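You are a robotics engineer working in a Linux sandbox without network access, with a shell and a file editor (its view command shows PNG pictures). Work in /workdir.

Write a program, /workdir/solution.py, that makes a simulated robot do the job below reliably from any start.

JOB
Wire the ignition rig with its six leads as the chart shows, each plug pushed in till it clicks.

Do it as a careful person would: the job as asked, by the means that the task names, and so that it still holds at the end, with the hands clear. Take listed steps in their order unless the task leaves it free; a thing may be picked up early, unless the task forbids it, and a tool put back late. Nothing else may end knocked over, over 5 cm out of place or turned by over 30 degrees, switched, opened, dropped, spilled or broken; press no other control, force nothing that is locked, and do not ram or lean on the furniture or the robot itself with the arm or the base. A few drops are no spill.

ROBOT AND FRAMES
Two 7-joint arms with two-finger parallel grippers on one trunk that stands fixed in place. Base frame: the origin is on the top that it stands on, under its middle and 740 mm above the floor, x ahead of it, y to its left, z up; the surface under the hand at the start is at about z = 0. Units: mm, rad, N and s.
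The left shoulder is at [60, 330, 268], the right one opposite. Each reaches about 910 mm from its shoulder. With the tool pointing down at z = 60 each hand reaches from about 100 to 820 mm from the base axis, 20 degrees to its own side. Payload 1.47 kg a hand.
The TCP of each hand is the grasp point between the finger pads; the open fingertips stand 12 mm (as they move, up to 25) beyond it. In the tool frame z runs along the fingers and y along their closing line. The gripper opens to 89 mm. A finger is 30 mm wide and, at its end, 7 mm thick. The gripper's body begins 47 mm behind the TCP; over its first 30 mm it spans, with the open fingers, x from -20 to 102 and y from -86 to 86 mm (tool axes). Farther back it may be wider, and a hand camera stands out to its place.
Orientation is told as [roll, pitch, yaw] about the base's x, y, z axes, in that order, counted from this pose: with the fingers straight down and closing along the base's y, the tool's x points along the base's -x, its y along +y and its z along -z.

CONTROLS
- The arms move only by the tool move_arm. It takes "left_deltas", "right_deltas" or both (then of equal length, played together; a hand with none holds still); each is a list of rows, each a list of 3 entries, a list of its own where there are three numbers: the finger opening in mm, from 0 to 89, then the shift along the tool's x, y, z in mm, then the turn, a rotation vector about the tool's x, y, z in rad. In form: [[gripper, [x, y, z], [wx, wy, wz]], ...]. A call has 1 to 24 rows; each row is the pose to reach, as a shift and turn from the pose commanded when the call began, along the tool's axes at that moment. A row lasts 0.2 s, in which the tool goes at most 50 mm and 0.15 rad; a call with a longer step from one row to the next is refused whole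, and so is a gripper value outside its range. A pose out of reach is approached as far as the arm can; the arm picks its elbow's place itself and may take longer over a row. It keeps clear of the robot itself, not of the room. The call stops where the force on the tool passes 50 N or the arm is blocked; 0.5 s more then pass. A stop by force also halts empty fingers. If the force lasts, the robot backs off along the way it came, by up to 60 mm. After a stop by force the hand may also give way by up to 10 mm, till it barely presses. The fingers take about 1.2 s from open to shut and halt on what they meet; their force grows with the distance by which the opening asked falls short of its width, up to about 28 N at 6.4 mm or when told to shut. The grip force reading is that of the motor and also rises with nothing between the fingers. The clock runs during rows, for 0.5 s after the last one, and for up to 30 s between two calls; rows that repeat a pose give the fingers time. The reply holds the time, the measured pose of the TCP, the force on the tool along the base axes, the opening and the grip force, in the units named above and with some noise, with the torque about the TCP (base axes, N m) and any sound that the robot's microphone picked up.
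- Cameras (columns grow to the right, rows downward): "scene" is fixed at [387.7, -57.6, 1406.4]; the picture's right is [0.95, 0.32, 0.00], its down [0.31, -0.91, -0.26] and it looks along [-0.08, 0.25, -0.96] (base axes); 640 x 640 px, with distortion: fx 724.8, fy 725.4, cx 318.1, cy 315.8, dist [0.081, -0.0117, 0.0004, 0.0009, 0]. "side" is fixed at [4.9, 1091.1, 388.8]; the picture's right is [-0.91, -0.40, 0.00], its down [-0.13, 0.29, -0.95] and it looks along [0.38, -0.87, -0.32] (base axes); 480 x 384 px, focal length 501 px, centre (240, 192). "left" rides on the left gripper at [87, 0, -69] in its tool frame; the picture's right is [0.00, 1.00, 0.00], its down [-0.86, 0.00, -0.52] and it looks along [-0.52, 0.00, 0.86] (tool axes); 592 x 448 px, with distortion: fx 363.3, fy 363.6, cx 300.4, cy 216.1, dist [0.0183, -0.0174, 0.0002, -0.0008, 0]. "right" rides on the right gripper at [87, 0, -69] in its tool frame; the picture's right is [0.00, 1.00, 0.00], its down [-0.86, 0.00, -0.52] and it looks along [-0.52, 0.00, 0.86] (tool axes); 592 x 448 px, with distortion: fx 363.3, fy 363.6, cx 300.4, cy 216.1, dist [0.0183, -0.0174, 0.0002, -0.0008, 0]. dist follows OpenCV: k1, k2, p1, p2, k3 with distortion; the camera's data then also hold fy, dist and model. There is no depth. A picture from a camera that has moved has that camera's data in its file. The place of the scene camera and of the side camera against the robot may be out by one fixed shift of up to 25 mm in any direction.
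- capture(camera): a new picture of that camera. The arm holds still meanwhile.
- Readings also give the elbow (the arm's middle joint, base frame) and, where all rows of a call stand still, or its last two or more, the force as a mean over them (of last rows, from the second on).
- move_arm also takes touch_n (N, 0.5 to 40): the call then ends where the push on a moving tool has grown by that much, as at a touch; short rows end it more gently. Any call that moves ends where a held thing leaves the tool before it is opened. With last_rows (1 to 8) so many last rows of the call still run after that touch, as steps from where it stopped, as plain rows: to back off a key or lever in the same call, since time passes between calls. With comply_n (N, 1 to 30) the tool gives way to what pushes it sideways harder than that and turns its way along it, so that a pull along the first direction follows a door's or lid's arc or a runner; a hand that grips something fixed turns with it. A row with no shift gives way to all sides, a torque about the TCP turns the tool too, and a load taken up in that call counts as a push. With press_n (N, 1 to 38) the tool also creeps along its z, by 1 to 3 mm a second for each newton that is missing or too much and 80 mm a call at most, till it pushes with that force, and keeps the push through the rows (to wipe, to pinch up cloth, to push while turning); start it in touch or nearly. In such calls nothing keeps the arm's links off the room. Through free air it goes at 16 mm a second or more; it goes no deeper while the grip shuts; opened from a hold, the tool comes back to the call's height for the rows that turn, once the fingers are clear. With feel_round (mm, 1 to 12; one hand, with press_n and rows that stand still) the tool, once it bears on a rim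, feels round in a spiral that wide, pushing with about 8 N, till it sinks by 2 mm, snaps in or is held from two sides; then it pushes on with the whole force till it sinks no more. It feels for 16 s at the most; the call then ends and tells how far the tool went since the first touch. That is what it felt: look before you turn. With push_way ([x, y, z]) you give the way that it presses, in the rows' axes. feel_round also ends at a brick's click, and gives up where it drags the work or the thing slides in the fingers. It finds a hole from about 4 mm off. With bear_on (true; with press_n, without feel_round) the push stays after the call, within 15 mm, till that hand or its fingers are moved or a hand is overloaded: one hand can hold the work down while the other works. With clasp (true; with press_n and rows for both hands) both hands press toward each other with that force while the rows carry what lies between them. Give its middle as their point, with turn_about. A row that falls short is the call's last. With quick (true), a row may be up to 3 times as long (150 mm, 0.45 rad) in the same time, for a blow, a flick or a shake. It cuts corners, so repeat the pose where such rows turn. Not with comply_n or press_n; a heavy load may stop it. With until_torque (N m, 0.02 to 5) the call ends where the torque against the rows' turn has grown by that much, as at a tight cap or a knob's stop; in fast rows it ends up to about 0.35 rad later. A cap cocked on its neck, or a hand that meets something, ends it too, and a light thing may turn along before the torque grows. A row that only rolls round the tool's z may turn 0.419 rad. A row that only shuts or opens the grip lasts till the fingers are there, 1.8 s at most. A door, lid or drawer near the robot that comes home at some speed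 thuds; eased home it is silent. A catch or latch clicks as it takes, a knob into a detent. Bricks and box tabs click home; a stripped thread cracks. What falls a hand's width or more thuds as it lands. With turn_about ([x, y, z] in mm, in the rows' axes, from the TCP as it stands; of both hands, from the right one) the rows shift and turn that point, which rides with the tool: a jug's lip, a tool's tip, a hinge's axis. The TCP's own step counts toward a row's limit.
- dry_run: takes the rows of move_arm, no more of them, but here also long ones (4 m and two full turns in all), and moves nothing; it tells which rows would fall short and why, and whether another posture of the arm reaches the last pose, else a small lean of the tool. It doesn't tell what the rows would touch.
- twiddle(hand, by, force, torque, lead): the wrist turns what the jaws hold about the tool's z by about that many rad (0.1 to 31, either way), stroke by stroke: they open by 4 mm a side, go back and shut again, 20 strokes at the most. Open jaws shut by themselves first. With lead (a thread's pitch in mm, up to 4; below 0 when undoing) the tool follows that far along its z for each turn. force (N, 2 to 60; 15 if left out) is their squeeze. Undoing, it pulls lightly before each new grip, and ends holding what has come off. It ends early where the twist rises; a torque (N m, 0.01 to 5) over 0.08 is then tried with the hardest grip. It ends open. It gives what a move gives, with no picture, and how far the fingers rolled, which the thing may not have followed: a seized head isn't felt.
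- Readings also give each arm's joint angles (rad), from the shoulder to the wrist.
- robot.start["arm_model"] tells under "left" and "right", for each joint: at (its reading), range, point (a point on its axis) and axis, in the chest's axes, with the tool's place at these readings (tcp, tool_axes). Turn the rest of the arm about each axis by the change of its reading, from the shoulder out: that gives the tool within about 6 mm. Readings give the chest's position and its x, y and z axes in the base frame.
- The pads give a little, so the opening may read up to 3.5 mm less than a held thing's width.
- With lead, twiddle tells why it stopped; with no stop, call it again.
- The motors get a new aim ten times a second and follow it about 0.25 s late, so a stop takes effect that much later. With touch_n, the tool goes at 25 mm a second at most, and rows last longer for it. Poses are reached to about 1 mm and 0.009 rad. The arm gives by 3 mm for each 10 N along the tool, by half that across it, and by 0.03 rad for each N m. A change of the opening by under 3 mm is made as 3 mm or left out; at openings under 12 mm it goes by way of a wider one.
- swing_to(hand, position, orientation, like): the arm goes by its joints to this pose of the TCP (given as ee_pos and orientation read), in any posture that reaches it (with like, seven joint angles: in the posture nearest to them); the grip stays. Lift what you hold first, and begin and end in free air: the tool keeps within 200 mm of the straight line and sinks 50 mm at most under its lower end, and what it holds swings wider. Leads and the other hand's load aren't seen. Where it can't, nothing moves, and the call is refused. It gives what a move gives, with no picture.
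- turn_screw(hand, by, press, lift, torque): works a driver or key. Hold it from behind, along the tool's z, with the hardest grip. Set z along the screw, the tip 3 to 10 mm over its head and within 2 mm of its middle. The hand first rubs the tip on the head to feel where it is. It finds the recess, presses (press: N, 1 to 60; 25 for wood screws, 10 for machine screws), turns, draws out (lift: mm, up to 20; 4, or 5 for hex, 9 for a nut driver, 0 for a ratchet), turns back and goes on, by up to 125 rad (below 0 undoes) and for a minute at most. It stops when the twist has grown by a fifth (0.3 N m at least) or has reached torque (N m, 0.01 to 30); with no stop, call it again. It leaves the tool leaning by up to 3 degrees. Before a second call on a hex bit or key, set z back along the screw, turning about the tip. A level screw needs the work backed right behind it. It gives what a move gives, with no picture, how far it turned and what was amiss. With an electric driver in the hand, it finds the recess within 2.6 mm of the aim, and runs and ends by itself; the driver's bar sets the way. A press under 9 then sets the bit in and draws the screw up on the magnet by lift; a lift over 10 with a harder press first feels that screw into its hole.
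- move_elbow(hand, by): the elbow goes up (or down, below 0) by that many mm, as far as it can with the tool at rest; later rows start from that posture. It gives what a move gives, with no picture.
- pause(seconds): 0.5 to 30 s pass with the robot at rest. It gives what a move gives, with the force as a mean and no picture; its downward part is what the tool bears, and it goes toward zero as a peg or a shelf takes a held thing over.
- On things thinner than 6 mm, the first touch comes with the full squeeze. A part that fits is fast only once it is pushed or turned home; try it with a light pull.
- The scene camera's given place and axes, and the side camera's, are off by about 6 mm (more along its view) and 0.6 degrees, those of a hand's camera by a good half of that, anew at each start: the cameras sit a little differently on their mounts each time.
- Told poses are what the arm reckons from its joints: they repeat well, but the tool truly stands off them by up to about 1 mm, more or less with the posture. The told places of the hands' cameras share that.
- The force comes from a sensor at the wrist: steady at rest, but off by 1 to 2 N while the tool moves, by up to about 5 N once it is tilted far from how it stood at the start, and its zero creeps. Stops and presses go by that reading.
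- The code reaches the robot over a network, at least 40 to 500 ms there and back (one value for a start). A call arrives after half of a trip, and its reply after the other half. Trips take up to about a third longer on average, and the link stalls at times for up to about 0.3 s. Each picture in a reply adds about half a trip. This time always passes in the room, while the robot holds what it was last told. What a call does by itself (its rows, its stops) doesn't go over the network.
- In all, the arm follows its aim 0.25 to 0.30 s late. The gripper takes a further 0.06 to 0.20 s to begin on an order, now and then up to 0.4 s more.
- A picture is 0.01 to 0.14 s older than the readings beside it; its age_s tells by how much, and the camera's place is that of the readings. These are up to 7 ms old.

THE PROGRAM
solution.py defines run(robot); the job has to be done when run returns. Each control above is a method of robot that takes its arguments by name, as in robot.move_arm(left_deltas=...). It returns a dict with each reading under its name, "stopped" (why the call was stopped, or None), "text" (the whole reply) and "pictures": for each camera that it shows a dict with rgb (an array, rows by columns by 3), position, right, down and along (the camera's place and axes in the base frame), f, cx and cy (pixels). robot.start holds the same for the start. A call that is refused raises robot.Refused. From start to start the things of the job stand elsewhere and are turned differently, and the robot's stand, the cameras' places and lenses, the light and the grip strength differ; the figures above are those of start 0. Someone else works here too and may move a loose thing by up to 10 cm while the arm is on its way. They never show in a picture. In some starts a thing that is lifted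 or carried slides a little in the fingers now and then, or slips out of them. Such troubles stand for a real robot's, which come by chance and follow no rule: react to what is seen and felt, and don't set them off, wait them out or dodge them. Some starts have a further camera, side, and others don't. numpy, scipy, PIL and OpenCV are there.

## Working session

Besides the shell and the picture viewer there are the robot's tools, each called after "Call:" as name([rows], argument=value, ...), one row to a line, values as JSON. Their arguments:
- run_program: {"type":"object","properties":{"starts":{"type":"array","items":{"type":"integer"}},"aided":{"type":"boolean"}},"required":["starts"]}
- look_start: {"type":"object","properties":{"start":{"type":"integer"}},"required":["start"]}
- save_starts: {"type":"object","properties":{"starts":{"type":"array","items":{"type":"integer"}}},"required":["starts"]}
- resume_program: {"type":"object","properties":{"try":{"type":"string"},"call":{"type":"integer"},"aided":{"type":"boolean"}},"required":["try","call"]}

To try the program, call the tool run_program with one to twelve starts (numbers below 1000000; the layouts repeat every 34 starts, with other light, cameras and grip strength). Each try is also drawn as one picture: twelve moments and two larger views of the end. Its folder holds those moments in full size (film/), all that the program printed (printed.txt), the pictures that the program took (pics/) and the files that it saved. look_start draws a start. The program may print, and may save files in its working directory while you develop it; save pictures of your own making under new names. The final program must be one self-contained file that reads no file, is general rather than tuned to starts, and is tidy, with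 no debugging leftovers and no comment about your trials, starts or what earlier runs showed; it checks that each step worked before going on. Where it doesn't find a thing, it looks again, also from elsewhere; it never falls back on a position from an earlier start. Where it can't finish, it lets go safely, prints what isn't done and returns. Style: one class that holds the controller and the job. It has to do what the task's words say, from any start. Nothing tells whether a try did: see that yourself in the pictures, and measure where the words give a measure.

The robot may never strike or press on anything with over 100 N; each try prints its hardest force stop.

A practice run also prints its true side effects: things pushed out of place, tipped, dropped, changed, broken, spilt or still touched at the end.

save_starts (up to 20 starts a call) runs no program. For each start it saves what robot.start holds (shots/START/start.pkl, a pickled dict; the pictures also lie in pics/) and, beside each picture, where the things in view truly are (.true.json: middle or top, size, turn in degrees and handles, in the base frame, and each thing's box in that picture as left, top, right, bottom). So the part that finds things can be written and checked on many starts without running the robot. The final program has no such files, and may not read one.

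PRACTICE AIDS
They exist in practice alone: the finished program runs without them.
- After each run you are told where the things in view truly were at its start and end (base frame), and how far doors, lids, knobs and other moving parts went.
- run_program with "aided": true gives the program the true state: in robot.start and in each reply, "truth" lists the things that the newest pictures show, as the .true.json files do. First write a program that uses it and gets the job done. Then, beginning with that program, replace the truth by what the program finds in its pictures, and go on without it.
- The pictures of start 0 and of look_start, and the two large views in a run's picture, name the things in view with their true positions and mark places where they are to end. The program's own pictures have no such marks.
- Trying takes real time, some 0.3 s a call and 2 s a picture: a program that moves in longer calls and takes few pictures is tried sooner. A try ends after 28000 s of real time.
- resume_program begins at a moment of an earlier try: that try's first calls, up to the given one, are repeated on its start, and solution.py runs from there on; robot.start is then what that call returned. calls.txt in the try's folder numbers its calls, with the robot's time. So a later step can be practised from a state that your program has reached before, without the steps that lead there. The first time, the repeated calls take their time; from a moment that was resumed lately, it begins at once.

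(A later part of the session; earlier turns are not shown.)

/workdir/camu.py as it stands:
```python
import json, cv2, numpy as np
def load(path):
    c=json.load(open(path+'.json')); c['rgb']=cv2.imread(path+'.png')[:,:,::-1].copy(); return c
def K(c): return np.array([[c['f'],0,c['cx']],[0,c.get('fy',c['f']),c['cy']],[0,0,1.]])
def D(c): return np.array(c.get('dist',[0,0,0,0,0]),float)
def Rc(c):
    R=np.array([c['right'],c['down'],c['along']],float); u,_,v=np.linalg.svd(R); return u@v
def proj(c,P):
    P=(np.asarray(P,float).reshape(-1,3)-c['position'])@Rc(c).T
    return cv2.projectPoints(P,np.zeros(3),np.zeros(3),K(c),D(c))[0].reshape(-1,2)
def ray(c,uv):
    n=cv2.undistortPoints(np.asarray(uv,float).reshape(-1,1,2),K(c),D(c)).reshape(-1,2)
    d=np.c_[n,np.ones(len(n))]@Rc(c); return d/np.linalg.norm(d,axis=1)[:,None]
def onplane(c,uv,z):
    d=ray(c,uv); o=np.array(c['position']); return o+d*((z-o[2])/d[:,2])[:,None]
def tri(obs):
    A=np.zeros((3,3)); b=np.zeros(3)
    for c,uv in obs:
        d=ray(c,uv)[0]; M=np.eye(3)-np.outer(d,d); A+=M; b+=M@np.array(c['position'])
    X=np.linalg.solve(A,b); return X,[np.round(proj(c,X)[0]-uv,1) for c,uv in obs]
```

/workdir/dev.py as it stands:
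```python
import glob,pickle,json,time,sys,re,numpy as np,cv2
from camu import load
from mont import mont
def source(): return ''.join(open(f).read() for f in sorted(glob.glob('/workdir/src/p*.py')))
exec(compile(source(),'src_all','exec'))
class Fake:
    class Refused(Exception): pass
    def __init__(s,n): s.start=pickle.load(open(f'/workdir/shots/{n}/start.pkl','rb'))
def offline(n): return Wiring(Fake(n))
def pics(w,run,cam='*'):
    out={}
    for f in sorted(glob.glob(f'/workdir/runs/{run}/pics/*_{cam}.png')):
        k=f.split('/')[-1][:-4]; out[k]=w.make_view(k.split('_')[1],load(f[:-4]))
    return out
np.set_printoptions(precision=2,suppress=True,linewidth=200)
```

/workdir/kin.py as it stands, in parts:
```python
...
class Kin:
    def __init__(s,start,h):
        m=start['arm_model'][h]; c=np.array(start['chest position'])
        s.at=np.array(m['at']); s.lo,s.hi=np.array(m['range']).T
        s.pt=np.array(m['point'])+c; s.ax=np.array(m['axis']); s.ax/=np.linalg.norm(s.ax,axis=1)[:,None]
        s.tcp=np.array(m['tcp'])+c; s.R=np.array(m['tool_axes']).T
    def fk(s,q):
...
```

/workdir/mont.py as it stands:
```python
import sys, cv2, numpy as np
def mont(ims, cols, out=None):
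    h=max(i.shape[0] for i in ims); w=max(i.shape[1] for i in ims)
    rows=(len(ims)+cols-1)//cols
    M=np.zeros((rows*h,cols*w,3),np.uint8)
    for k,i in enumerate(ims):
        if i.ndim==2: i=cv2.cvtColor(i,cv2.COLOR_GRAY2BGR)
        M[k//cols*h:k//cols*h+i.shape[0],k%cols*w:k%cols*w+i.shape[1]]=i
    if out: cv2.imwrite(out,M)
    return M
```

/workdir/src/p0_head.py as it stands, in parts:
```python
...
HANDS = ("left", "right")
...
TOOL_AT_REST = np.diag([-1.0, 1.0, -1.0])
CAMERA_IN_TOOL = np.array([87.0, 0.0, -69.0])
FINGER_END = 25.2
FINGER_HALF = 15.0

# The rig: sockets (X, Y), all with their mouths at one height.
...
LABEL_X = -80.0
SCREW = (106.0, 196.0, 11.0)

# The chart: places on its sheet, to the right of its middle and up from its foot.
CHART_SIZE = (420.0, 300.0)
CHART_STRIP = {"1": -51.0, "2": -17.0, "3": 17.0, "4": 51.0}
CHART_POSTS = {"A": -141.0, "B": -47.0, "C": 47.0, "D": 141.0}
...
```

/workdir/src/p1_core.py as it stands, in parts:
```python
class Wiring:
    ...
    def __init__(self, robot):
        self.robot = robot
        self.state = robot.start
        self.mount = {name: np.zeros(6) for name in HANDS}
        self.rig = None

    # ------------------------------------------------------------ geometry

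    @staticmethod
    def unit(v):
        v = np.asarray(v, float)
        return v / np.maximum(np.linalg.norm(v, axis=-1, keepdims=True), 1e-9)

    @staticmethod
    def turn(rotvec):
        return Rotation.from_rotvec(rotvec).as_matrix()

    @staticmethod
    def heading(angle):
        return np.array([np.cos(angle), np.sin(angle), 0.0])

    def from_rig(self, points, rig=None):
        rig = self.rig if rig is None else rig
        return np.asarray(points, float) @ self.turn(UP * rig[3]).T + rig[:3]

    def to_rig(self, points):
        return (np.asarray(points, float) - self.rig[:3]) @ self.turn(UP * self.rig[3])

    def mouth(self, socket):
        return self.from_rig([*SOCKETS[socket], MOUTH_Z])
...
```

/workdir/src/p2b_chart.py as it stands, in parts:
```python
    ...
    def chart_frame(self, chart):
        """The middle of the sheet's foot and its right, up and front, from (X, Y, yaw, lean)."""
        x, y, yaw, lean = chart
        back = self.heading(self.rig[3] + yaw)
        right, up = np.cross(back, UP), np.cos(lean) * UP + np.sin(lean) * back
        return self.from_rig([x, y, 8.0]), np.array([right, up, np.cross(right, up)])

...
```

```bash
cd /workdir; grep -h -i "short\|stopped" runs/00*/printed.txt runs/00*/calls.txt | cut -c1-300 | sort | uniq | head -20; head -c 1500 runs/006_start31/calls.txt; grep -n "swing\|like\|  at" runs/006_start31/printed.txt | head -20 | cut -c1-250
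```

```text
   > ["right joints allow a turn about the tool's z of: [2.967, -3.665]", "stopped in row 9 (right hand): the force on the tool changed by as much as was asked; the commanded pose now lies on the row's line, as far along as the tool got"]
   > ["right joints allow a turn about the tool's z of: [3.316, -3.665]", "stopped in row 6 (right hand): the force on the tool changed by as much as was asked; the commanded pose now lies on the row's line, as far along as the tool got"]
   > ["right joints allow a turn about the tool's z of: [4.014, -3.665]", "stopped in row 7 (right hand): the force on the tool changed by as much as was asked; the commanded pose now lies on the row's line, as far along as the tool got"]
   > ["right joints allow a turn about the tool's z of: [5.061, -4.014]", "stopped in row 10 (right hand): the force on the tool changed by as much as was asked; the commanded pose now lies on the row's line, as far along as the tool got"]
   > ["right joints allow a turn about the tool's z of: [5.061, -4.363]", "stopped in row 8 (right hand): the force on the tool changed by as much as was asked; the commanded pose now lies on the row's line, as far along as the tool got"]
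## move_arm real 1.7 t 9.2 stop stopped in row 6 (right hand): the force on the tool changed by as much as was asked; the commanded pose now lies on the row's line, as far along as the tool got []
## move_arm real 2.1 t 34.1 stop stopped in row 8 (right hand): the force on the tool changed by as much as was asked; the commanded pose now lies on the row's line, as far along as the tool got []
## move_arm real 2.4 t 26.6 stop stopped in row 10 (right hand): the force on the tool changed by as much as was asked; the commanded pose now lies on the row's line, as far along as the tool got []
## move_arm real 2.5 t 43.4 stop stopped in row 9 (right hand): the force on the tool changed by as much as was asked; the commanded pose now lies on the row's line, as far along as the tool got []
## move_arm real 2.7 t 16.3 stop stopped in row 7 (right hand): the force on the tool changed by as much as was asked; the commanded pose now lies on the row's line, as far along as the tool got []
## move_arm real 9.2 t 29.4 stop stopped in row 4 (right hand): it sank and bears again, or is held from two sides; the commanded pose is now the measured one []
## swing_to real 2.7 t 2.2 stop stopped (left hand): the force on the tool passed its limit at 50 N (the readings are from after the stop); the commanded pose is now the measured one []
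## swing_to real 3.1 t 2.1 stop stopped (right hand): the force on the tool passed its limit at 50 N (the readings are from after the stop); the commanded pose is now the measured one []
## swing_to real 3.4 t 2.3 stop stopped (right hand): the arm was blocked; the commanded pose is now the measured one []
dict_keys(['stopped', 'text', 'time', 'left_ee_pos', 'left_orientation', 'left_wrist_force', 'left_wrist_torque', 'left_gripper_width', 'left_grasp_force', 'left_joint angles', 'left_elbow', 'right_ee_pos', 'right_orientation', 'right_wrist_force', 'right_wrist_torque', 'right_gripper_width', 'right
stopped in row 4 (right hand): it sank and bears again, or is held from two sides; the commanded pose is now the measured one
{'stopped': None, 'text': 'every row is in reach', 'every row is in reach': '', 'pictures': {}}
{'stopped': None, 'text': 'right hand would fall short: row 1, 2 (row 1: joint 3, 7 at its end (1 is at the shoulder); short by 30.0 mm and 1.833 rad; another posture of the arm reaches the last pose)', 'right hand would fall short': 'row 1, 2 (row 1: joint 3, 7 at its end (1 is at the shoulder); sh
{'stopped': None, 'text': 'right hand would fall short: row 2 (row 2: the arm is stretched; short by 165.0 mm and 0.0 rad; no clear posture reaches the last pose from here)', 'right hand would fall short': 'row 2 (row 2: the arm is stretched; short by 165.0 mm and 0.0 rad; no clear posture reaches t
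1 3.8 s swing_to
2 7.5 s swing_to
3 8.5 s move_arm
4 8.7 s capture
5 11.8 s move_arm
6 12.0 s capture
7 15.1 s move_arm
8 15.2 s capture
9 17.1 s move_arm
10 17.3 s capture
11 20.3 s move_arm
12 20.6 s capture
13 23.4 s move_arm
14 23.7 s capture
15 26.1 s move_arm
16 26.4 s capture
17 29.1 s move_arm
18 29.3 s capture
19 32.6 s swing_to
20 32.8 s capture
21 36.8 s swing_to
22 40.0 s swing_to
23 40.9 s move_arm
24 41.1 s capture
25 43.8 s move_arm
26 44.0 s capture
27 46.5 s move_arm
28 46.7 s capture
29 48.9 s move_arm
30 49.2 s capture
1:## swing_to real 4.4 t 3.8 stop None []
2:  at [224.9, -616.4, 329.9] [-0.002, -0.002, 2.14] [-0.895, -0.508, -0.119, 2.22, -0.056, 1.428, 0.012]
3:## swing_to real 3.8 t 7.5 stop None []
4:  at [359.7, 249.7, 315.3] [-0.002, 0.203, 3.14] [0.286, -0.754, 0.014, 2.475, -0.054, 1.227, 0.311]
6:  at [359.9 249.9 315.4] err [-0.2 -0.1  0.3] [ 0.11 -0.17  0.11] F [0.4, 0.8, 0.1] T [-0.11, 0.04, -0.03] w 88.8 0.1 q [0.284, -0.752, 0.014, 2.475, -0.054, 1.227, 0.311]
9:  at [339.1 227.3 222.5] err [ 0.2  0.1 -0.2] [-0.09  0.09 -0.05] F [0.4, 0.2, -0.3] T [-0.02, 0.04, 0.01] w 88.8 0.2 q [0.627, -0.693, -0.288, 2.649, -0.122, 1.098, -0.752]
12:  at [301.5 200.2 138. ] err [ 0.3  0.2 -0.4] [-0.   -0.11 -0.09] F [0.3, 0.7, 0.3] T [-0.09, 0.03, -0.03] w 88.8 0.1 q [0.38, -0.848, 0.283, 3.058, 0.072, 0.66, 0.545]
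15:  at [301.5 299.9 138.4] err [ 0.3 -0.1  0. ] [-0.16 -0.11 -0.14] F [0.2, 0.4, -0.2] T [-0.05, 0.01, -0.02] w 88.8 0.1 q [0.361, -1.143, -0.325, 3.159, -0.466, 0.848, 0.442]
18:  at [338.9 273.1 222.9] err [0.  0.3 0.2] [ 0.08  0.21 -0.06] F [0.4, 0.3, 0.0] T [-0.05, 0.07, 0.01] w 88.8 0.0 q [0.239, -0.663, 0.031, 2.637, -0.086, 1.162, 1.496]
21:  at [328.7 605.7 252.9] err [0.  0.  0.2] [-0.23  0.11 -0.18] F [0.2, 0.2, 0.1] T [-0.04, 0.02, 0.01] w 88.8 0.0 q [-0.119, -0.421, -0.562, 2.327, -0.33, 1.141, 1.082]
24:  at [364.7 589.4 252.7] err [-0.2 -0.   0. ] [0.12 0.03 0.22] F [0.4, 0.3, 0.2] T [-0.05, 0.06, 0.0] w 88.8 0.1 q [0.108, -0.443, -0.714, 2.313, -0.339, 1.093, 0.278]
27:  at [374.1 546.6 252.3] err [ 0.5  0.1 -0.4] [ 0.13  0.02 -0.19] F [0.4, 0.3, 0.0] T [-0.03, 0.05, -0.01] w 88.8 0.2 q [0.354, -0.581, -0.848, 2.33, -0.393, 1.168, -0.578]
29:## swing_to real 3.6 t 32.6 stop None []
30:  at [420.0, 249.7, 330.4] [0.003, -0.4, 0.002] [0.846, -0.763, -0.414, 2.449, -0.531, 1.094, -2.48]
32:## swing_to real 5.1 t 36.8 stop None []
33:  at [224.5, 616.0, 329.7] [0.0, 0.003, -2.143] [-0.895, -0.513, -0.117, 2.225, -0.058, 1.424, 0.01]
34:## swing_to real 3.9 t 40.0 stop None []
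35:  at [374.4, -48.6, 252.7] [0.002, 0.098, 2.941] [0.75, -0.216, 0.017, 2.213, -0.087, 1.093, 1.005]
37:  at [374.7 -49.1 252.5] err [-0.1 -0.  -0.2] [ 0.02  0.11 -0.03] F [0.0, 0.5, 0.2] T [-0.07, 0.01, 0.0] w 88.8 0.1 q [0.749, -0.216, 0.017, 2.213, -0.086, 1.091, 1.005]
40:  at [361.9  -7.4 252.8] err [ 0.1 -0.2  0.1] [-0.    0.    0.15] F [0.3, -0.2, 0.4] T [0.03, 0.05, 0.01] w 88.8 0.2 q [0.855, -0.182, -0.033, 2.19, -0.009, 1.035, 0.023]
```

```bash
cd /workdir; python - <<'E'
s=open('src/p0_head.py').read()
s=s.replace('''FINGER_END = 25.2
FINGER_HALF = 15.0
''','''FINGER_END, FINGER_HALF = 25.2, 15.0
WIDE_OPEN, TAKE_OPEN, LEAVE_OPEN = 89.0, 25.0, 19.0

# The hand as boxes in the tool's frame: x from and to, half width in y, z from and to,
# whether it widens with the fingers, and the gap that it should keep from things.
HAND_BOXES = np.array([
    (-15, 15, 7, 8, FINGER_END, 1, 0.7), (-15, 15, 12, -14, 8, 1, 1.5), (-15, 15, 18, -25, -14, 1, 2.5),
    (-18, 18, 48, -48, -25, 1, 4), (-21, 28, 56, -80, -48, 0, 5), (-38, 38, 54, -185, -80, 0, 5),
    (-55, -31, 17, -118, -83, 0, 5), (71, 108, 15, -99, -66, 0, 5), (37, 88, 15, -126, -92, 0, 5)])
# The same more coarsely, as balls: x, y, z, radius, and which way it goes as the fingers open.
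HAND_BALLS = np.array(
    [(x, 4 * s, 15, 12, s) for x in (-7, 7) for s in (-1, 1)]
    + [(0, y * s, z, r, s) for y, z, r in ((5, -6, 17), (24, -35, 26)) for s in (-1, 1)]
    + [(2, y * s, z, r, 0) for y, z, r in ((28, -68, 33), (18, -108, 45)) for s in (-1, 1)]
    + [(0, 0, -152, 52, 0), (-43, 0, -100, 26, 0), (90, 0, -83, 25, 0), (55, 0, -110, 22, 0)])
# The mast between the arms, as rods: two ends and a radius.
MAST = (((0, 0, 0), (0, 0, 50), 55), ((-100, 0, 105), (52, 0, 105), 36), ((0, 0, 115), (-270, 0, 1100), 26))
FOLDED = np.array([0.0, -0.55, 0.0, 1.85, 0.0, 1.8, 0.0])
''')
s=s.replace('''SCREW = (106.0, 196.0, 11.0)
''','''SCREW = (106.0, 196.0, 11.0)
BOARD = (114.0, 204.0)
# The bench's uprights and header board stand behind this X.
BACK_X = 345.0
''')
open('src/p0_head.py','w').write(s)
s=open('src/p1_core.py').read()
s=s.replace('''        self.rig = None
''','''        self.models = {hand: self.arm_model(hand) for hand in HANDS}
        self.aim = {hand: self.pose(hand) for hand in HANDS}
        self.opening = dict.fromkeys(HANDS, WIDE_OPEN)
        self.parked = {}
        self.rig = self.chart = self.active = None
        self.rig_views = []
        self.loose, self.seated, self.cords = [], {}, []
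''')
s=s.replace('''    @staticmethod
    def heading(angle):
        return np.array([np.cos(angle), np.sin(angle), 0.0])
''','''    @staticmethod
    def heading(angle):
        return np.stack([np.cos(angle), np.sin(angle), np.zeros_like(angle)], -1)

    @staticmethod
    def rod_gap(points, first, second, radius):
        span, offset = np.subtract(second, first), points - first
        return np.linalg.norm(offset - np.clip(offset @ span / (span @ span), 0, 1)[..., None] * span, axis=-1) - radius

    @staticmethod
    def box_gap(points, low, high):
        beyond = np.maximum(low - points, points - high)
        return np.linalg.norm(np.maximum(beyond, 0), axis=-1) + np.minimum(beyond.max(-1), 0)
''')
open('src/p1_core.py','w').write(s)
E
cat > src/p5_arms.py <<'E'
    # ------------------------------------------------- the arms and the room

    def arm_model(self, hand):
        model, chest = self.robot.start["arm_model"][hand], np.array(self.robot.start["chest position"])
        low, high = np.array(model["range"], float).T
        return Item(at=np.array(model["at"]), low=low, high=high, points=np.array(model["point"]) + chest,
                    axes=self.unit(model["axis"]), tcp=np.array(model["tcp"]) + chest,
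                    tool=Rotation.from_matrix(np.array(model["tool_axes"]).T).as_matrix())

    def joints(self, hand):
        return np.array(self.state[hand + "_joint angles"], float)

    def pose(self, hand):
        """The measured place and axes (as columns) of a hand's TCP."""
        turned = Rotation.from_euler("xyz", self.state[hand + "_orientation"]).as_matrix()
        return np.array(self.state[hand + "_ee_pos"], float), turned @ TOOL_AT_REST

    def chain(self, hand, q):
        """The tool's pose and the joints' axes for one posture or an array of them."""
        model = self.models[hand]
        turn, shift = np.broadcast_to(np.eye(3), q.shape[:-1] + (3, 3)), 0.0
        points, axes = [], []
        for i in range(7):
            points.append(turn @ model.points[i] + shift)
            axes.append(turn @ model.axes[i])
            angle, cross = (q[..., i] - model.at[i])[..., None, None], np.cross(np.eye(3), model.axes[i])
            turn = turn @ (np.eye(3) + np.sin(angle) * cross + (1 - np.cos(angle)) * (cross @ cross))
            shift = points[-1] - turn @ model.points[i]
        return Item(tcp=turn @ model.tcp + shift, tool=turn @ model.tool,
                    points=np.stack(points, -2), axes=np.stack(axes, -2))

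    def follow(self, hand, q, position, tool, steps):
        """Takes postures to these poses by the least motion; also tells which got there."""
        model = self.models[hand]
        for _ in range(steps):
            arm = self.chain(hand, q)
            miss = np.concatenate([(position - arm.tcp) / 300, np.cross(arm.tool, tool, axis=-2).sum(-1) / 2], -1)
            slopes = np.concatenate([np.cross(arm.axes, arm.tcp[..., None, :] - arm.points) / 300, arm.axes], -1)
            step = slopes @ np.linalg.solve(slopes.swapaxes(-1, -2) @ slopes + 1e-3 * np.eye(6), miss[..., None])
            step = step[..., 0] / np.maximum(abs(step).max(-2) / 0.5, 1)
            q = np.clip(q + step, model.low, model.high)
        return q, (np.linalg.norm(miss, axis=-1) < 0.02) & ((arm.tool * tool).sum((-1, -2)) > 2)

    def joint_room(self, hand, q):
        """How far a posture is from the ends of its joints and from the stretched arm."""
        model = self.models[hand]
        return np.minimum(np.minimum(q - model.low, model.high - q).min(-1), q[..., 3] - 0.55)

    def balls(self, hand, q, opening):
        """The arm (nine balls from the shoulder on) and then the hand, as centres and radii."""
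        arm = self.chain(hand, q)
        shoulder, elbow, wrist = (arm.points[..., i, :] for i in (1, 3, 5))
        links = [shoulder + share * (elbow - shoulder) for share in (0, 0.35, 0.68, 1)]
        links += [wrist + back * arm.axes[..., 4, :] for back in (290, 195, 100, 0)]
        links.append(arm.tcp - 235 * arm.tool[..., 2])
        own = HAND_BALLS[:, :3] + HAND_BALLS[:, 4:] * [0, opening / 2, 0]
        centres = np.concatenate([np.stack(links, -2), arm.tcp[..., None, :] + own @ arm.tool.swapaxes(-1, -2)], -2)
        return centres, np.r_[85, 80, 75, 90, 70, 65, 65, 62, 55, HAND_BALLS[:, 3]]

    def room_gap(self, points):
        """How far points are from the back of the bench, the chart, the mast and the arms' columns."""
        chart, wider = (np.array([135, 0, 0, np.pi / 6]), 140) if self.chart is None else (self.chart, 3)
        foot, frame = self.chart_frame(chart)
        sheet = (points - foot) @ frame.T
        beyond = np.stack([abs(sheet[..., 0]) - CHART_SIZE[0] / 2 - wider, sheet[..., 2] - 3, points[..., 2] - 275], -1)
        gaps = [BACK_X - self.to_rig(points)[..., 0], self.box_gap(beyond, -np.inf, 0)]
        gaps += [self.rod_gap(points, *rod) for rod in MAST]
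        gaps += [self.rod_gap(points, model.points[0] * [1, 1, 0], model.points[0], 58) for model in self.models.values()]
        return np.min(gaps, 0)

    def clearance(self, hand, q, opening, flying=False, other=None):
        """The least gap of an arm to the room, to itself and to the other arm.

        A flying hand also has to stay over the table, the rig and the cords; else the links alone."""
        centres, radii = self.balls(hand, q, opening)
        gaps = self.room_gap(centres[..., 2:, :]) - radii[2:]
        gaps[..., 0] = np.maximum(gaps[..., 0], 30)
        low = slice(2, None if flying else 9)
        top = max([85] + [cord.points[:, 2].max() for cord in self.cords]) if flying else 80
        corner = np.array([*BOARD, top]) + (40 * flying, 40 * flying, 0)
        below = np.minimum(self.box_gap(self.to_rig(centres[..., low, :]), -corner, corner),
                           centres[..., low, 2] - 50 * flying) - radii[low]
        own = np.linalg.norm(centres[..., 7:, None, :] - centres[..., None, :3, :], axis=-1) - radii[7:, None] - radii[:3]
        fellow = HANDS[hand == "left"]
        places, sizes = self.balls(fellow, self.joints(fellow) if other is None else other, WIDE_OPEN)
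        apart = (centres ** 2).sum(-1)[..., None] + (places ** 2).sum(-1) - 2 * centres @ places.T
        apart = np.sqrt(np.maximum(apart, 0)) - radii[:, None] - sizes
        return np.min([gaps.min(-1), below.min(-1), own.min((-1, -2)) + 10, apart.min((-1, -2)) - 10], 0)

    def postures(self, hand, positions, tools):
        """Postures that reach these poses with the elbow up, and the index of the pose for each."""
        offset = positions - 200 * tools[..., 2] - self.models[hand].points[0]
        seeds = np.array([(-0.8 * swivel, -0.1, swivel, 2.0, roll, bend, spin)
                          for swivel, roll, bend in ((0, 0, 1.3), (-0.6, -0.9, 1.2), (0.6, 0.9, 1.2),
                                                     (0.6, -0.9, 1.2), (-0.6, 0.9, 1.2))
                          for spin in (-2.0, 0.0, 2.0)])
        q = np.tile(seeds, (len(positions), 1, 1))
        q[..., 0] -= np.arctan2(offset[:, 1], offset[:, 0])[:, None]
        index = np.repeat(np.arange(len(positions)), len(seeds))
        q, reached = self.follow(hand, q.reshape(-1, 7), positions[index], tools[index], 18)
        good = reached & (self.joint_room(hand, q) > 0.08) & (abs(q[:, 2]) < 1.6)
        q, index = q[good], index[good]
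        kept = np.unique(np.c_[index, np.round(q[:, 2::2] / 0.7)], axis=0, return_index=True)[1]
        return q[kept], index[kept]

    def rehearse(self, hand, q, positions, tools, opening, flying=False, other=None):
        """Plays paths (an array of them, pose after pose) on the model.

        Returns each one's last posture, its least joint room and its least clearance."""
        room, postures = np.full(q.shape[:-1], np.inf), []
        for i in range(positions.shape[-2]):
            last, (q, reached) = q, self.follow(hand, q, positions[..., i, :], tools[..., i, :, :], 3)
            smooth = reached & (abs(q - last).max(-1) < 0.7)
            room = np.minimum(room, np.where(smooth, self.joint_room(hand, q), -1))
            postures.append(q)
        gap, alive = np.full(room.shape, -1.0), room > 0
        gap[alive] = self.clearance(hand, np.stack(postures, -2)[alive], opening, flying, other).min(-1)
        return q, room, gap

    # -------------------------------------------------------------- moving

    def line(self, start, end, step=30.0, angle=0.11):
        """The poses of a straight move, without its start."""
        spin = Rotation.from_matrix(end[1] @ start[1].T).as_rotvec()
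        count = int(np.ceil(max(np.linalg.norm(end[0] - start[0]) / step, np.linalg.norm(spin) / angle, 1)))
        return [(start[0] + (end[0] - start[0]) * t, self.turn(spin * t) @ start[1])
                for t in np.arange(1, count + 1) / count]

    def play(self, hand, poses, opening=None, **options):
        """Moves a hand through poses that are a row apart; returns why it stopped, or None."""
        if opening is not None:
            self.opening[hand] = opening
        for first in range(0, len(poses), 24):
            position, tool = self.aim[hand]
            rows = [[float(self.opening[hand]), ((place - position) @ tool).tolist(),
                     Rotation.from_matrix(tool.T @ axes).as_rotvec().tolist()] for place, axes in poses[first:first + 24]]
            self.state = self.robot.move_arm(**{hand + "_deltas": rows}, **options)
            self.aim[hand] = poses[first + len(rows) - 1]
            self.heard = self.state.get("heard", "")
            reset = "commanded pose" in self.state["text"]
            if self.state["stopped"] or reset: self.note("   stop:", [l for l in self.state["text"].split("\n") if not l.startswith(("left", "right_", "right j", "chest", "time"))])  #DBG
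            if self.state["stopped"] or reset:
                self.aim[hand] = self.pose(hand)
                return self.state["stopped"] or "fell short"
        return None

    def move(self, hand, *ends, step=30.0, **options):
        """Moves a hand straight to one pose after another."""
        poses = [self.aim[hand]]
        for end in ends:
            poses += self.line(poses[-1], end, step)
        return self.play(hand, poses[1:], **options)

    def shift(self, hand, by, **options):
        return self.move(hand, (self.aim[hand][0] + by, self.aim[hand][1]), **options)

    def grip(self, hand, opening):
        self.play(hand, [self.aim[hand]], opening)
        return self.state[hand + "_gripper_width"]

    def swing_gaps(self, hand, first, second):
        """The least clearance of swings from some postures to others, but for their very ends."""
        first, second = np.broadcast_arrays(first, second)
        shares = np.linspace(0, 1, 19)[:, None]
        q = first[..., None, :] + shares * (second - first)[..., None, :]
        tcp = self.chain(hand, q).tcp
        strays = np.linalg.norm(tcp - tcp[..., :1, :] - shares * (tcp[..., -1:, :] - tcp[..., :1, :]), axis=-1).max(-1)
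        sinks = tcp[..., [0, -1], 2].min(-1) - tcp[..., 2].min(-1)
        gaps = self.clearance(hand, q, self.opening[hand], flying=True)
        allowed = np.minimum(gaps[..., :1] - 3 + 200 * shares[:, 0], gaps[..., -1:] - 3 + 200 * shares[::-1, 0])
        return np.where((strays < 180) & (sinks < 40), (gaps - np.minimum(allowed, 30)).min(-1), -np.inf)

    def route(self, hand, goal):
        """Postures to swing through to reach this one, with the arm clear all the way, or None."""
        start = self.joints(hand)
        if self.swing_gaps(hand, start, goal) >= 0:
            return [goal]
        random = np.random.default_rng(0)
        vias = start + np.clip(random.uniform(-0.25, 1.25, (240, 1)) + random.normal(0, 0.12, (240, 7)), 0, 1) * (goal - start)
        folded = FOLDED + random.normal(0, 0.25, (240, 7)) + vias * [1, 0, 0, 0, 0, 0, 1]
        vias += random.uniform(0, 1, (240, 1)) * (folded - vias)
        vias = vias[(self.joint_room(hand, vias) > 0.1) & (self.clearance(hand, vias, self.opening[hand], True) > 30)]
        nodes = np.r_[[start], vias, [goal]]
        lengths = np.linalg.norm(nodes[:, None] - nodes, axis=-1) + 1
        checked = np.zeros(len(nodes), bool)
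        cost, before = np.r_[0, np.full(len(nodes) - 1, np.inf)], np.zeros(len(nodes), int)
        arrives = self.swing_gaps(hand, nodes, goal) >= 0
        for _ in range(30):
            rank = np.where(checked, np.inf, cost + lengths[:, -1] + 2 * ~arrives)
            here = np.argmin(rank)
            if not np.isfinite(rank[here]):
                break
            if arrives[here]:
                path = [goal]
                while here:
                    path, here = [nodes[here]] + path, before[here]
                return path
            checked[here] = True
            better = np.flatnonzero(cost[here] + lengths[here] < cost)
            better = better[self.swing_gaps(hand, nodes[here], nodes[better]) >= 0]
            cost[better], before[better] = cost[here] + lengths[here, better], here
        return None

    def swing(self, hand, q, pose=None):
        arm = self.chain(hand, q)
        position, tool = (arm.tcp, arm.tool) if pose is None else pose
        try:
            self.state = self.robot.swing_to(
                hand=hand, position=position.tolist(), like=q.tolist(),
                orientation=Rotation.from_matrix(tool @ TOOL_AT_REST).as_euler("xyz").tolist())
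        except self.robot.Refused as refusal:
            self.note("   swing refused:", refusal)  #DBG
            return False
        self.note("   swing", hand, q.round(2), "off", (self.joints(hand) - q).round(2), self.state["stopped"] or "")  #DBG
        self.aim[hand] = self.pose(hand) if self.state["stopped"] else (position, tool)
        return not self.state["stopped"]

    def glide(self, hand, pose, like=None):
        """Takes the empty hand straight to a pose, if that is clear and ends near the posture like."""
        poses = self.line(self.aim[hand], pose, 40)
        positions, tools = map(np.array, zip(*poses))
        start = self.joints(hand)[None]
        q, room, gap = self.rehearse(hand, start, positions[None], tools[None], self.opening[hand], flying=True)
        least = self.clearance(hand, np.r_[start, q], self.opening[hand], True).min() - 3
        if room[0] < 0.05 or gap[0] < min(least, 20) or (like is not None and abs(q[0] - like).max() > 0.25):
            return False
        return self.play(hand, poses) is None

    def travel(self, hand, q, pose=None):
        """Takes the empty hand to a posture (and exactly to its pose, if given)."""
        if pose is not None and self.glide(hand, pose, q):
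            return True
        for _ in range(6):
            path = self.route(hand, q)
            if path is None or not self.swing(hand, path[0], pose if len(path) == 1 else None):
                if path is None: self.note("   no route", hand, self.joints(hand), q.round(2))  #DBG
                return False
            if len(path) == 1:
                return True
        return False

    def parking(self, hand):
        """The folded posture that keeps an arm farthest from the work."""
        q = np.tile(FOLDED, (25, 1))
        q[:, 0] = np.linspace(-1.9, 1.9, 25)
        centres, radii = self.balls(hand, q, WIDE_OPEN)
        work = self.from_rig([(-100, y, 350) for y in range(-400, 401, 100)])
        away = (np.linalg.norm(centres[:, 3:, None] - work, axis=-1).min(-1) - radii[3:]).min(-1)
        gaps = (self.room_gap(centres[:, 3:]) - radii[3:]).min(-1)
        first = np.argmin(abs(q[:, 0] - self.joints(hand)[0]) + 10 * (gaps < 30))
        open_way = [gaps[min(i, first):max(i, first) + 1].min() >= 30 for i in range(len(q))]
        return q[np.argmax(np.where(open_way, away, -np.inf))]

    def park(self, hand):
        goal = np.r_[self.parked[hand][:6], np.clip(self.joints(hand)[6], -1.5, 1.5)]
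        return abs(self.joints(hand) - goal)[:6].max() < 0.3 or self.travel(hand, goal)

E
cat > t_park.py <<'E'
from dev import *
fams=[(330,250,0,0),(410,155,0,-np.pi/4),(410,-155,0,np.pi/4)]
R=pickle.load(open('rigs.pkl','rb'))
for s in range(34):
    w=offline(s); r=np.array(R[s][1] if len(R[s])==2 else R[s],float).ravel()
    w.rig=np.array(min(fams,key=lambda f:np.linalg.norm(r[:2]-f[:2])),float)
    out=[]
    for h in HANDS:
        w.parked[h]=w.parking(h); t=time.time(); g=np.r_[w.parked[h][:6],np.clip(w.joints(h)[6],-1.5,1.5)]; p=w.route(h,g)
        out.append((h,round(w.parked[h][0],2),int(w.clearance(h,w.joints(h),89,True)),int(w.clearance(h,g,89,True)),None if p is None else len(p),round(time.time()-t,1)))
    print(s,round(w.rig[3],1),*out)
print(w.chain('left',FOLDED).tcp,w.balls('left',FOLDED,89)[0][:9])
E
python -c "
import pickle;R=pickle.load(open('rigs.pkl','rb'));print(type(R),R[0],R[5])"; python t_park.py | sed 's/np.float64//g'
```

```text
<class 'dict'> [322.99702567 270.94505963   0.           0.        ] [401.71536628 163.35654196   0.          -0.78539816]
0 0.0 ('left', (-1.74), 69, 69, 1, 0.0) ('right', (-0.48), -12, 69, 2, 0.1)
1 0.0 ('left', (-1.74), 69, 69, 1, 0.0) ('right', (-0.48), 69, 69, 2, 0.1)
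2 0.0 ('left', (-1.74), 69, 69, 1, 0.0) ('right', (-0.48), -16, 69, 2, 0.1)
3 -0.8 ('left', (-0.79), 69, 69, 1, 0.0) ('right', (0.48), 69, 32, 1, 0.0)
4 -0.8 ('left', (-0.79), 69, 69, 1, 0.0) ('right', (0.48), 69, 32, 1, 0.0)
5 -0.8 ('left', (-0.79), 69, 69, 1, 0.0) ('right', (0.48), 69, 32, 1, 0.0)
6 0.8 ('left', (0.32), 69, 58, 1, 0.0) ('right', (-0.79), 69, 69, 1, 0.0)
7 -0.8 ('left', (-0.79), 69, 69, 1, 0.0) ('right', (0.48), 69, 32, 1, 0.0)
8 0.0 ('left', (-1.74), 69, 69, 1, 0.0) ('right', (-0.48), -9, 69, 2, 0.1)
9 -0.8 ('left', (-0.79), 69, 69, 1, 0.0) ('right', (0.48), 69, 32, 1, 0.0)
10 -0.8 ('left', (-0.79), 69, 69, 1, 0.0) ('right', (0.48), 69, 32, 1, 0.0)
11 0.8 ('left', (0.32), 69, 58, 1, 0.0) ('right', (-0.79), 69, 69, 1, 0.0)
12 0.0 ('left', (-1.74), 69, 69, 1, 0.0) ('right', (-0.48), 69, 69, 2, 0.1)
13 -0.8 ('left', (-0.79), 69, 69, 1, 0.0) ('right', (0.48), 69, 32, 1, 0.0)
14 -0.8 ('left', (-0.79), 69, 69, 1, 0.0) ('right', (0.48), 69, 32, 1, 0.0)
15 0.8 ('left', (0.32), 69, 58, 1, 0.0) ('right', (-0.79), 69, 69, 1, 0.0)
16 0.8 ('left', (0.32), 59, 59, 1, 0.0) ('right', (-0.79), 69, 69, 1, 0.0)
17 0.0 ('left', (-1.74), 69, 69, 1, 0.0) ('right', (-0.48), -6, 69, 2, 0.1)
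18 0.0 ('left', (-1.74), 69, 69, 1, 0.0) ('right', (-0.48), 10, 69, 2, 0.1)
19 -0.8 ('left', (-0.79), 69, 69, 1, 0.0) ('right', (0.48), 69, 32, 1, 0.0)
20 0.8 ('left', (0.32), 69, 58, 1, 0.0) ('right', (-0.79), 69, 69, 1, 0.0)
21 0.0 ('left', (-1.74), 69, 69, 1, 0.0) ('right', (-0.48), 69, 69, 2, 0.1)
22 0.8 ('left', (0.32), 69, 58, 1, 0.0) ('right', (-0.79), 69, 69, 1, 0.0)
23 0.8 ('left', (0.32), 69, 58, 1, 0.0) ('right', (-0.79), 69, 69, 1, 0.0)
24 -0.8 ('left', (-0.79), 69, 69, 1, 0.0) ('right', (0.48), 69, 32, 1, 0.0)
25 0.8 ('left', (0.32), 69, 58, 1, 0.0) ('right', (-0.79), 69, 69, 1, 0.0)
26 -0.8 ('left', (-0.79), 69, 69, 1, 0.0) ('right', (0.48), 69, 32, 1, 0.0)
27 0.8 ('left', (0.32), 2, 58, 2, 0.1) ('right', (-0.79), 50, 69, 1, 0.0)
28 0.0 ('left', (-1.74), 69, 69, 1, 0.0) ('right', (-0.48), -50, 69, 2, 0.1)
29 -0.8 ('left', (-0.79), 69, 69, 1, 0.0) ('right', (0.48), 69, 32, 1, 0.0)
30 -0.8 ('left', (-0.79), 69, 69, 1, 0.0) ('right', (0.48), 69, 32, 1, 0.0)
31 0.0 ('left', (-1.74), 69, 69, 1, 0.0) ('right', (-0.48), 69, 69, 2, 0.1)
32 0.0 ('left', (-1.74), 69, 69, 1, 0.0) ('right', (-0.48), 69, 69, 2, 0.1)
33 0.8 ('left', (0.32), 69, 58, 1, 0.0) ('right', (-0.79), 69, 69, 1, 0.0)
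[347.14 330.17 468.17] [[ 60.1  330.1  268.1 ]
 [ 22.15 330.11 365.14]
 [-13.63 330.12 456.64]
 [-48.32 330.13 545.36]
 [-18.44 330.09 634.11]
 [ 73.1  330.1  659.52]
 [164.64 330.11 684.92]
 [261.   330.12 711.66]
 [337.38 330.16 702.96]]
```

```bash
cd /workdir; python - <<'E'
from dev import *
w=offline(0)
for h in HANDS:
    a=w.chain(h,np.zeros(7)); print(h); print(a.axes.round(2)); print(a.points.round(1)); print(a.tcp,a.tool.round(2)); print(w.models[h].low,w.models[h].high)
    print('fk err',w.chain(h,w.joints(h)).tcp-w.pose(h)[0])
E
```

```text
left
[[ 0.  0. -1.]
 [ 0.  1.  0.]
 [-0.  0. -1.]
 [ 0.  1. -0.]
 [-0. -0. -1.]
 [ 0.  1.  0.]
 [ 0.  0. -1.]]
[[  60.1  330.2  267.9]
 [  60.1  330.2  267.9]
 [  60.2  330.2  560.9]
 [ 112.6  330.2  560.9]
 [  35.1  330.2  903.5]
 [  35.1  330.2  903.5]
 [ -40.8  330.2 1000.5]]
[ -40.77  330.17 1150.32] [[-1.  0. -0.]
 [-0. -1. -0.]
 [-0. -0.  1.]]
[-3.05 -2.02 -3.05 -0.05 -3.05 -1.66 -3.05] [3.05 2.06 3.05 3.16 3.05 3.11 3.05]
fk err [ 0.1   0.4  -0.08]
right
[[ 0.  0.  1.]
 [ 0.  1.  0.]
 [-0. -0.  1.]
 [ 0.  1.  0.]
 [-0. -0.  1.]
 [ 0.  1.  0.]
 [-0. -0.  1.]]
[[  60.1 -329.8  267.9]
 [  60.1 -329.8  267.9]
 [  60.1 -329.8  560.9]
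 [ 112.5 -329.8  561. ]
 [  35.  -329.8  903.5]
 [  35.  -329.8  903.5]
 [ -41.  -329.7 1000.5]]
[ -41.01 -329.64 1150.29] [[-1. -0. -0.]
 [ 0. -1. -0.]
 [-0. -0.  1.]]
[-3.05 -2.02 -3.05 -0.05 -3.05 -1.66 -3.05] [3.05 2.06 3.05 3.16 3.05 3.11 3.05]
fk err [ 0.05 -0.16 -0.81]
```

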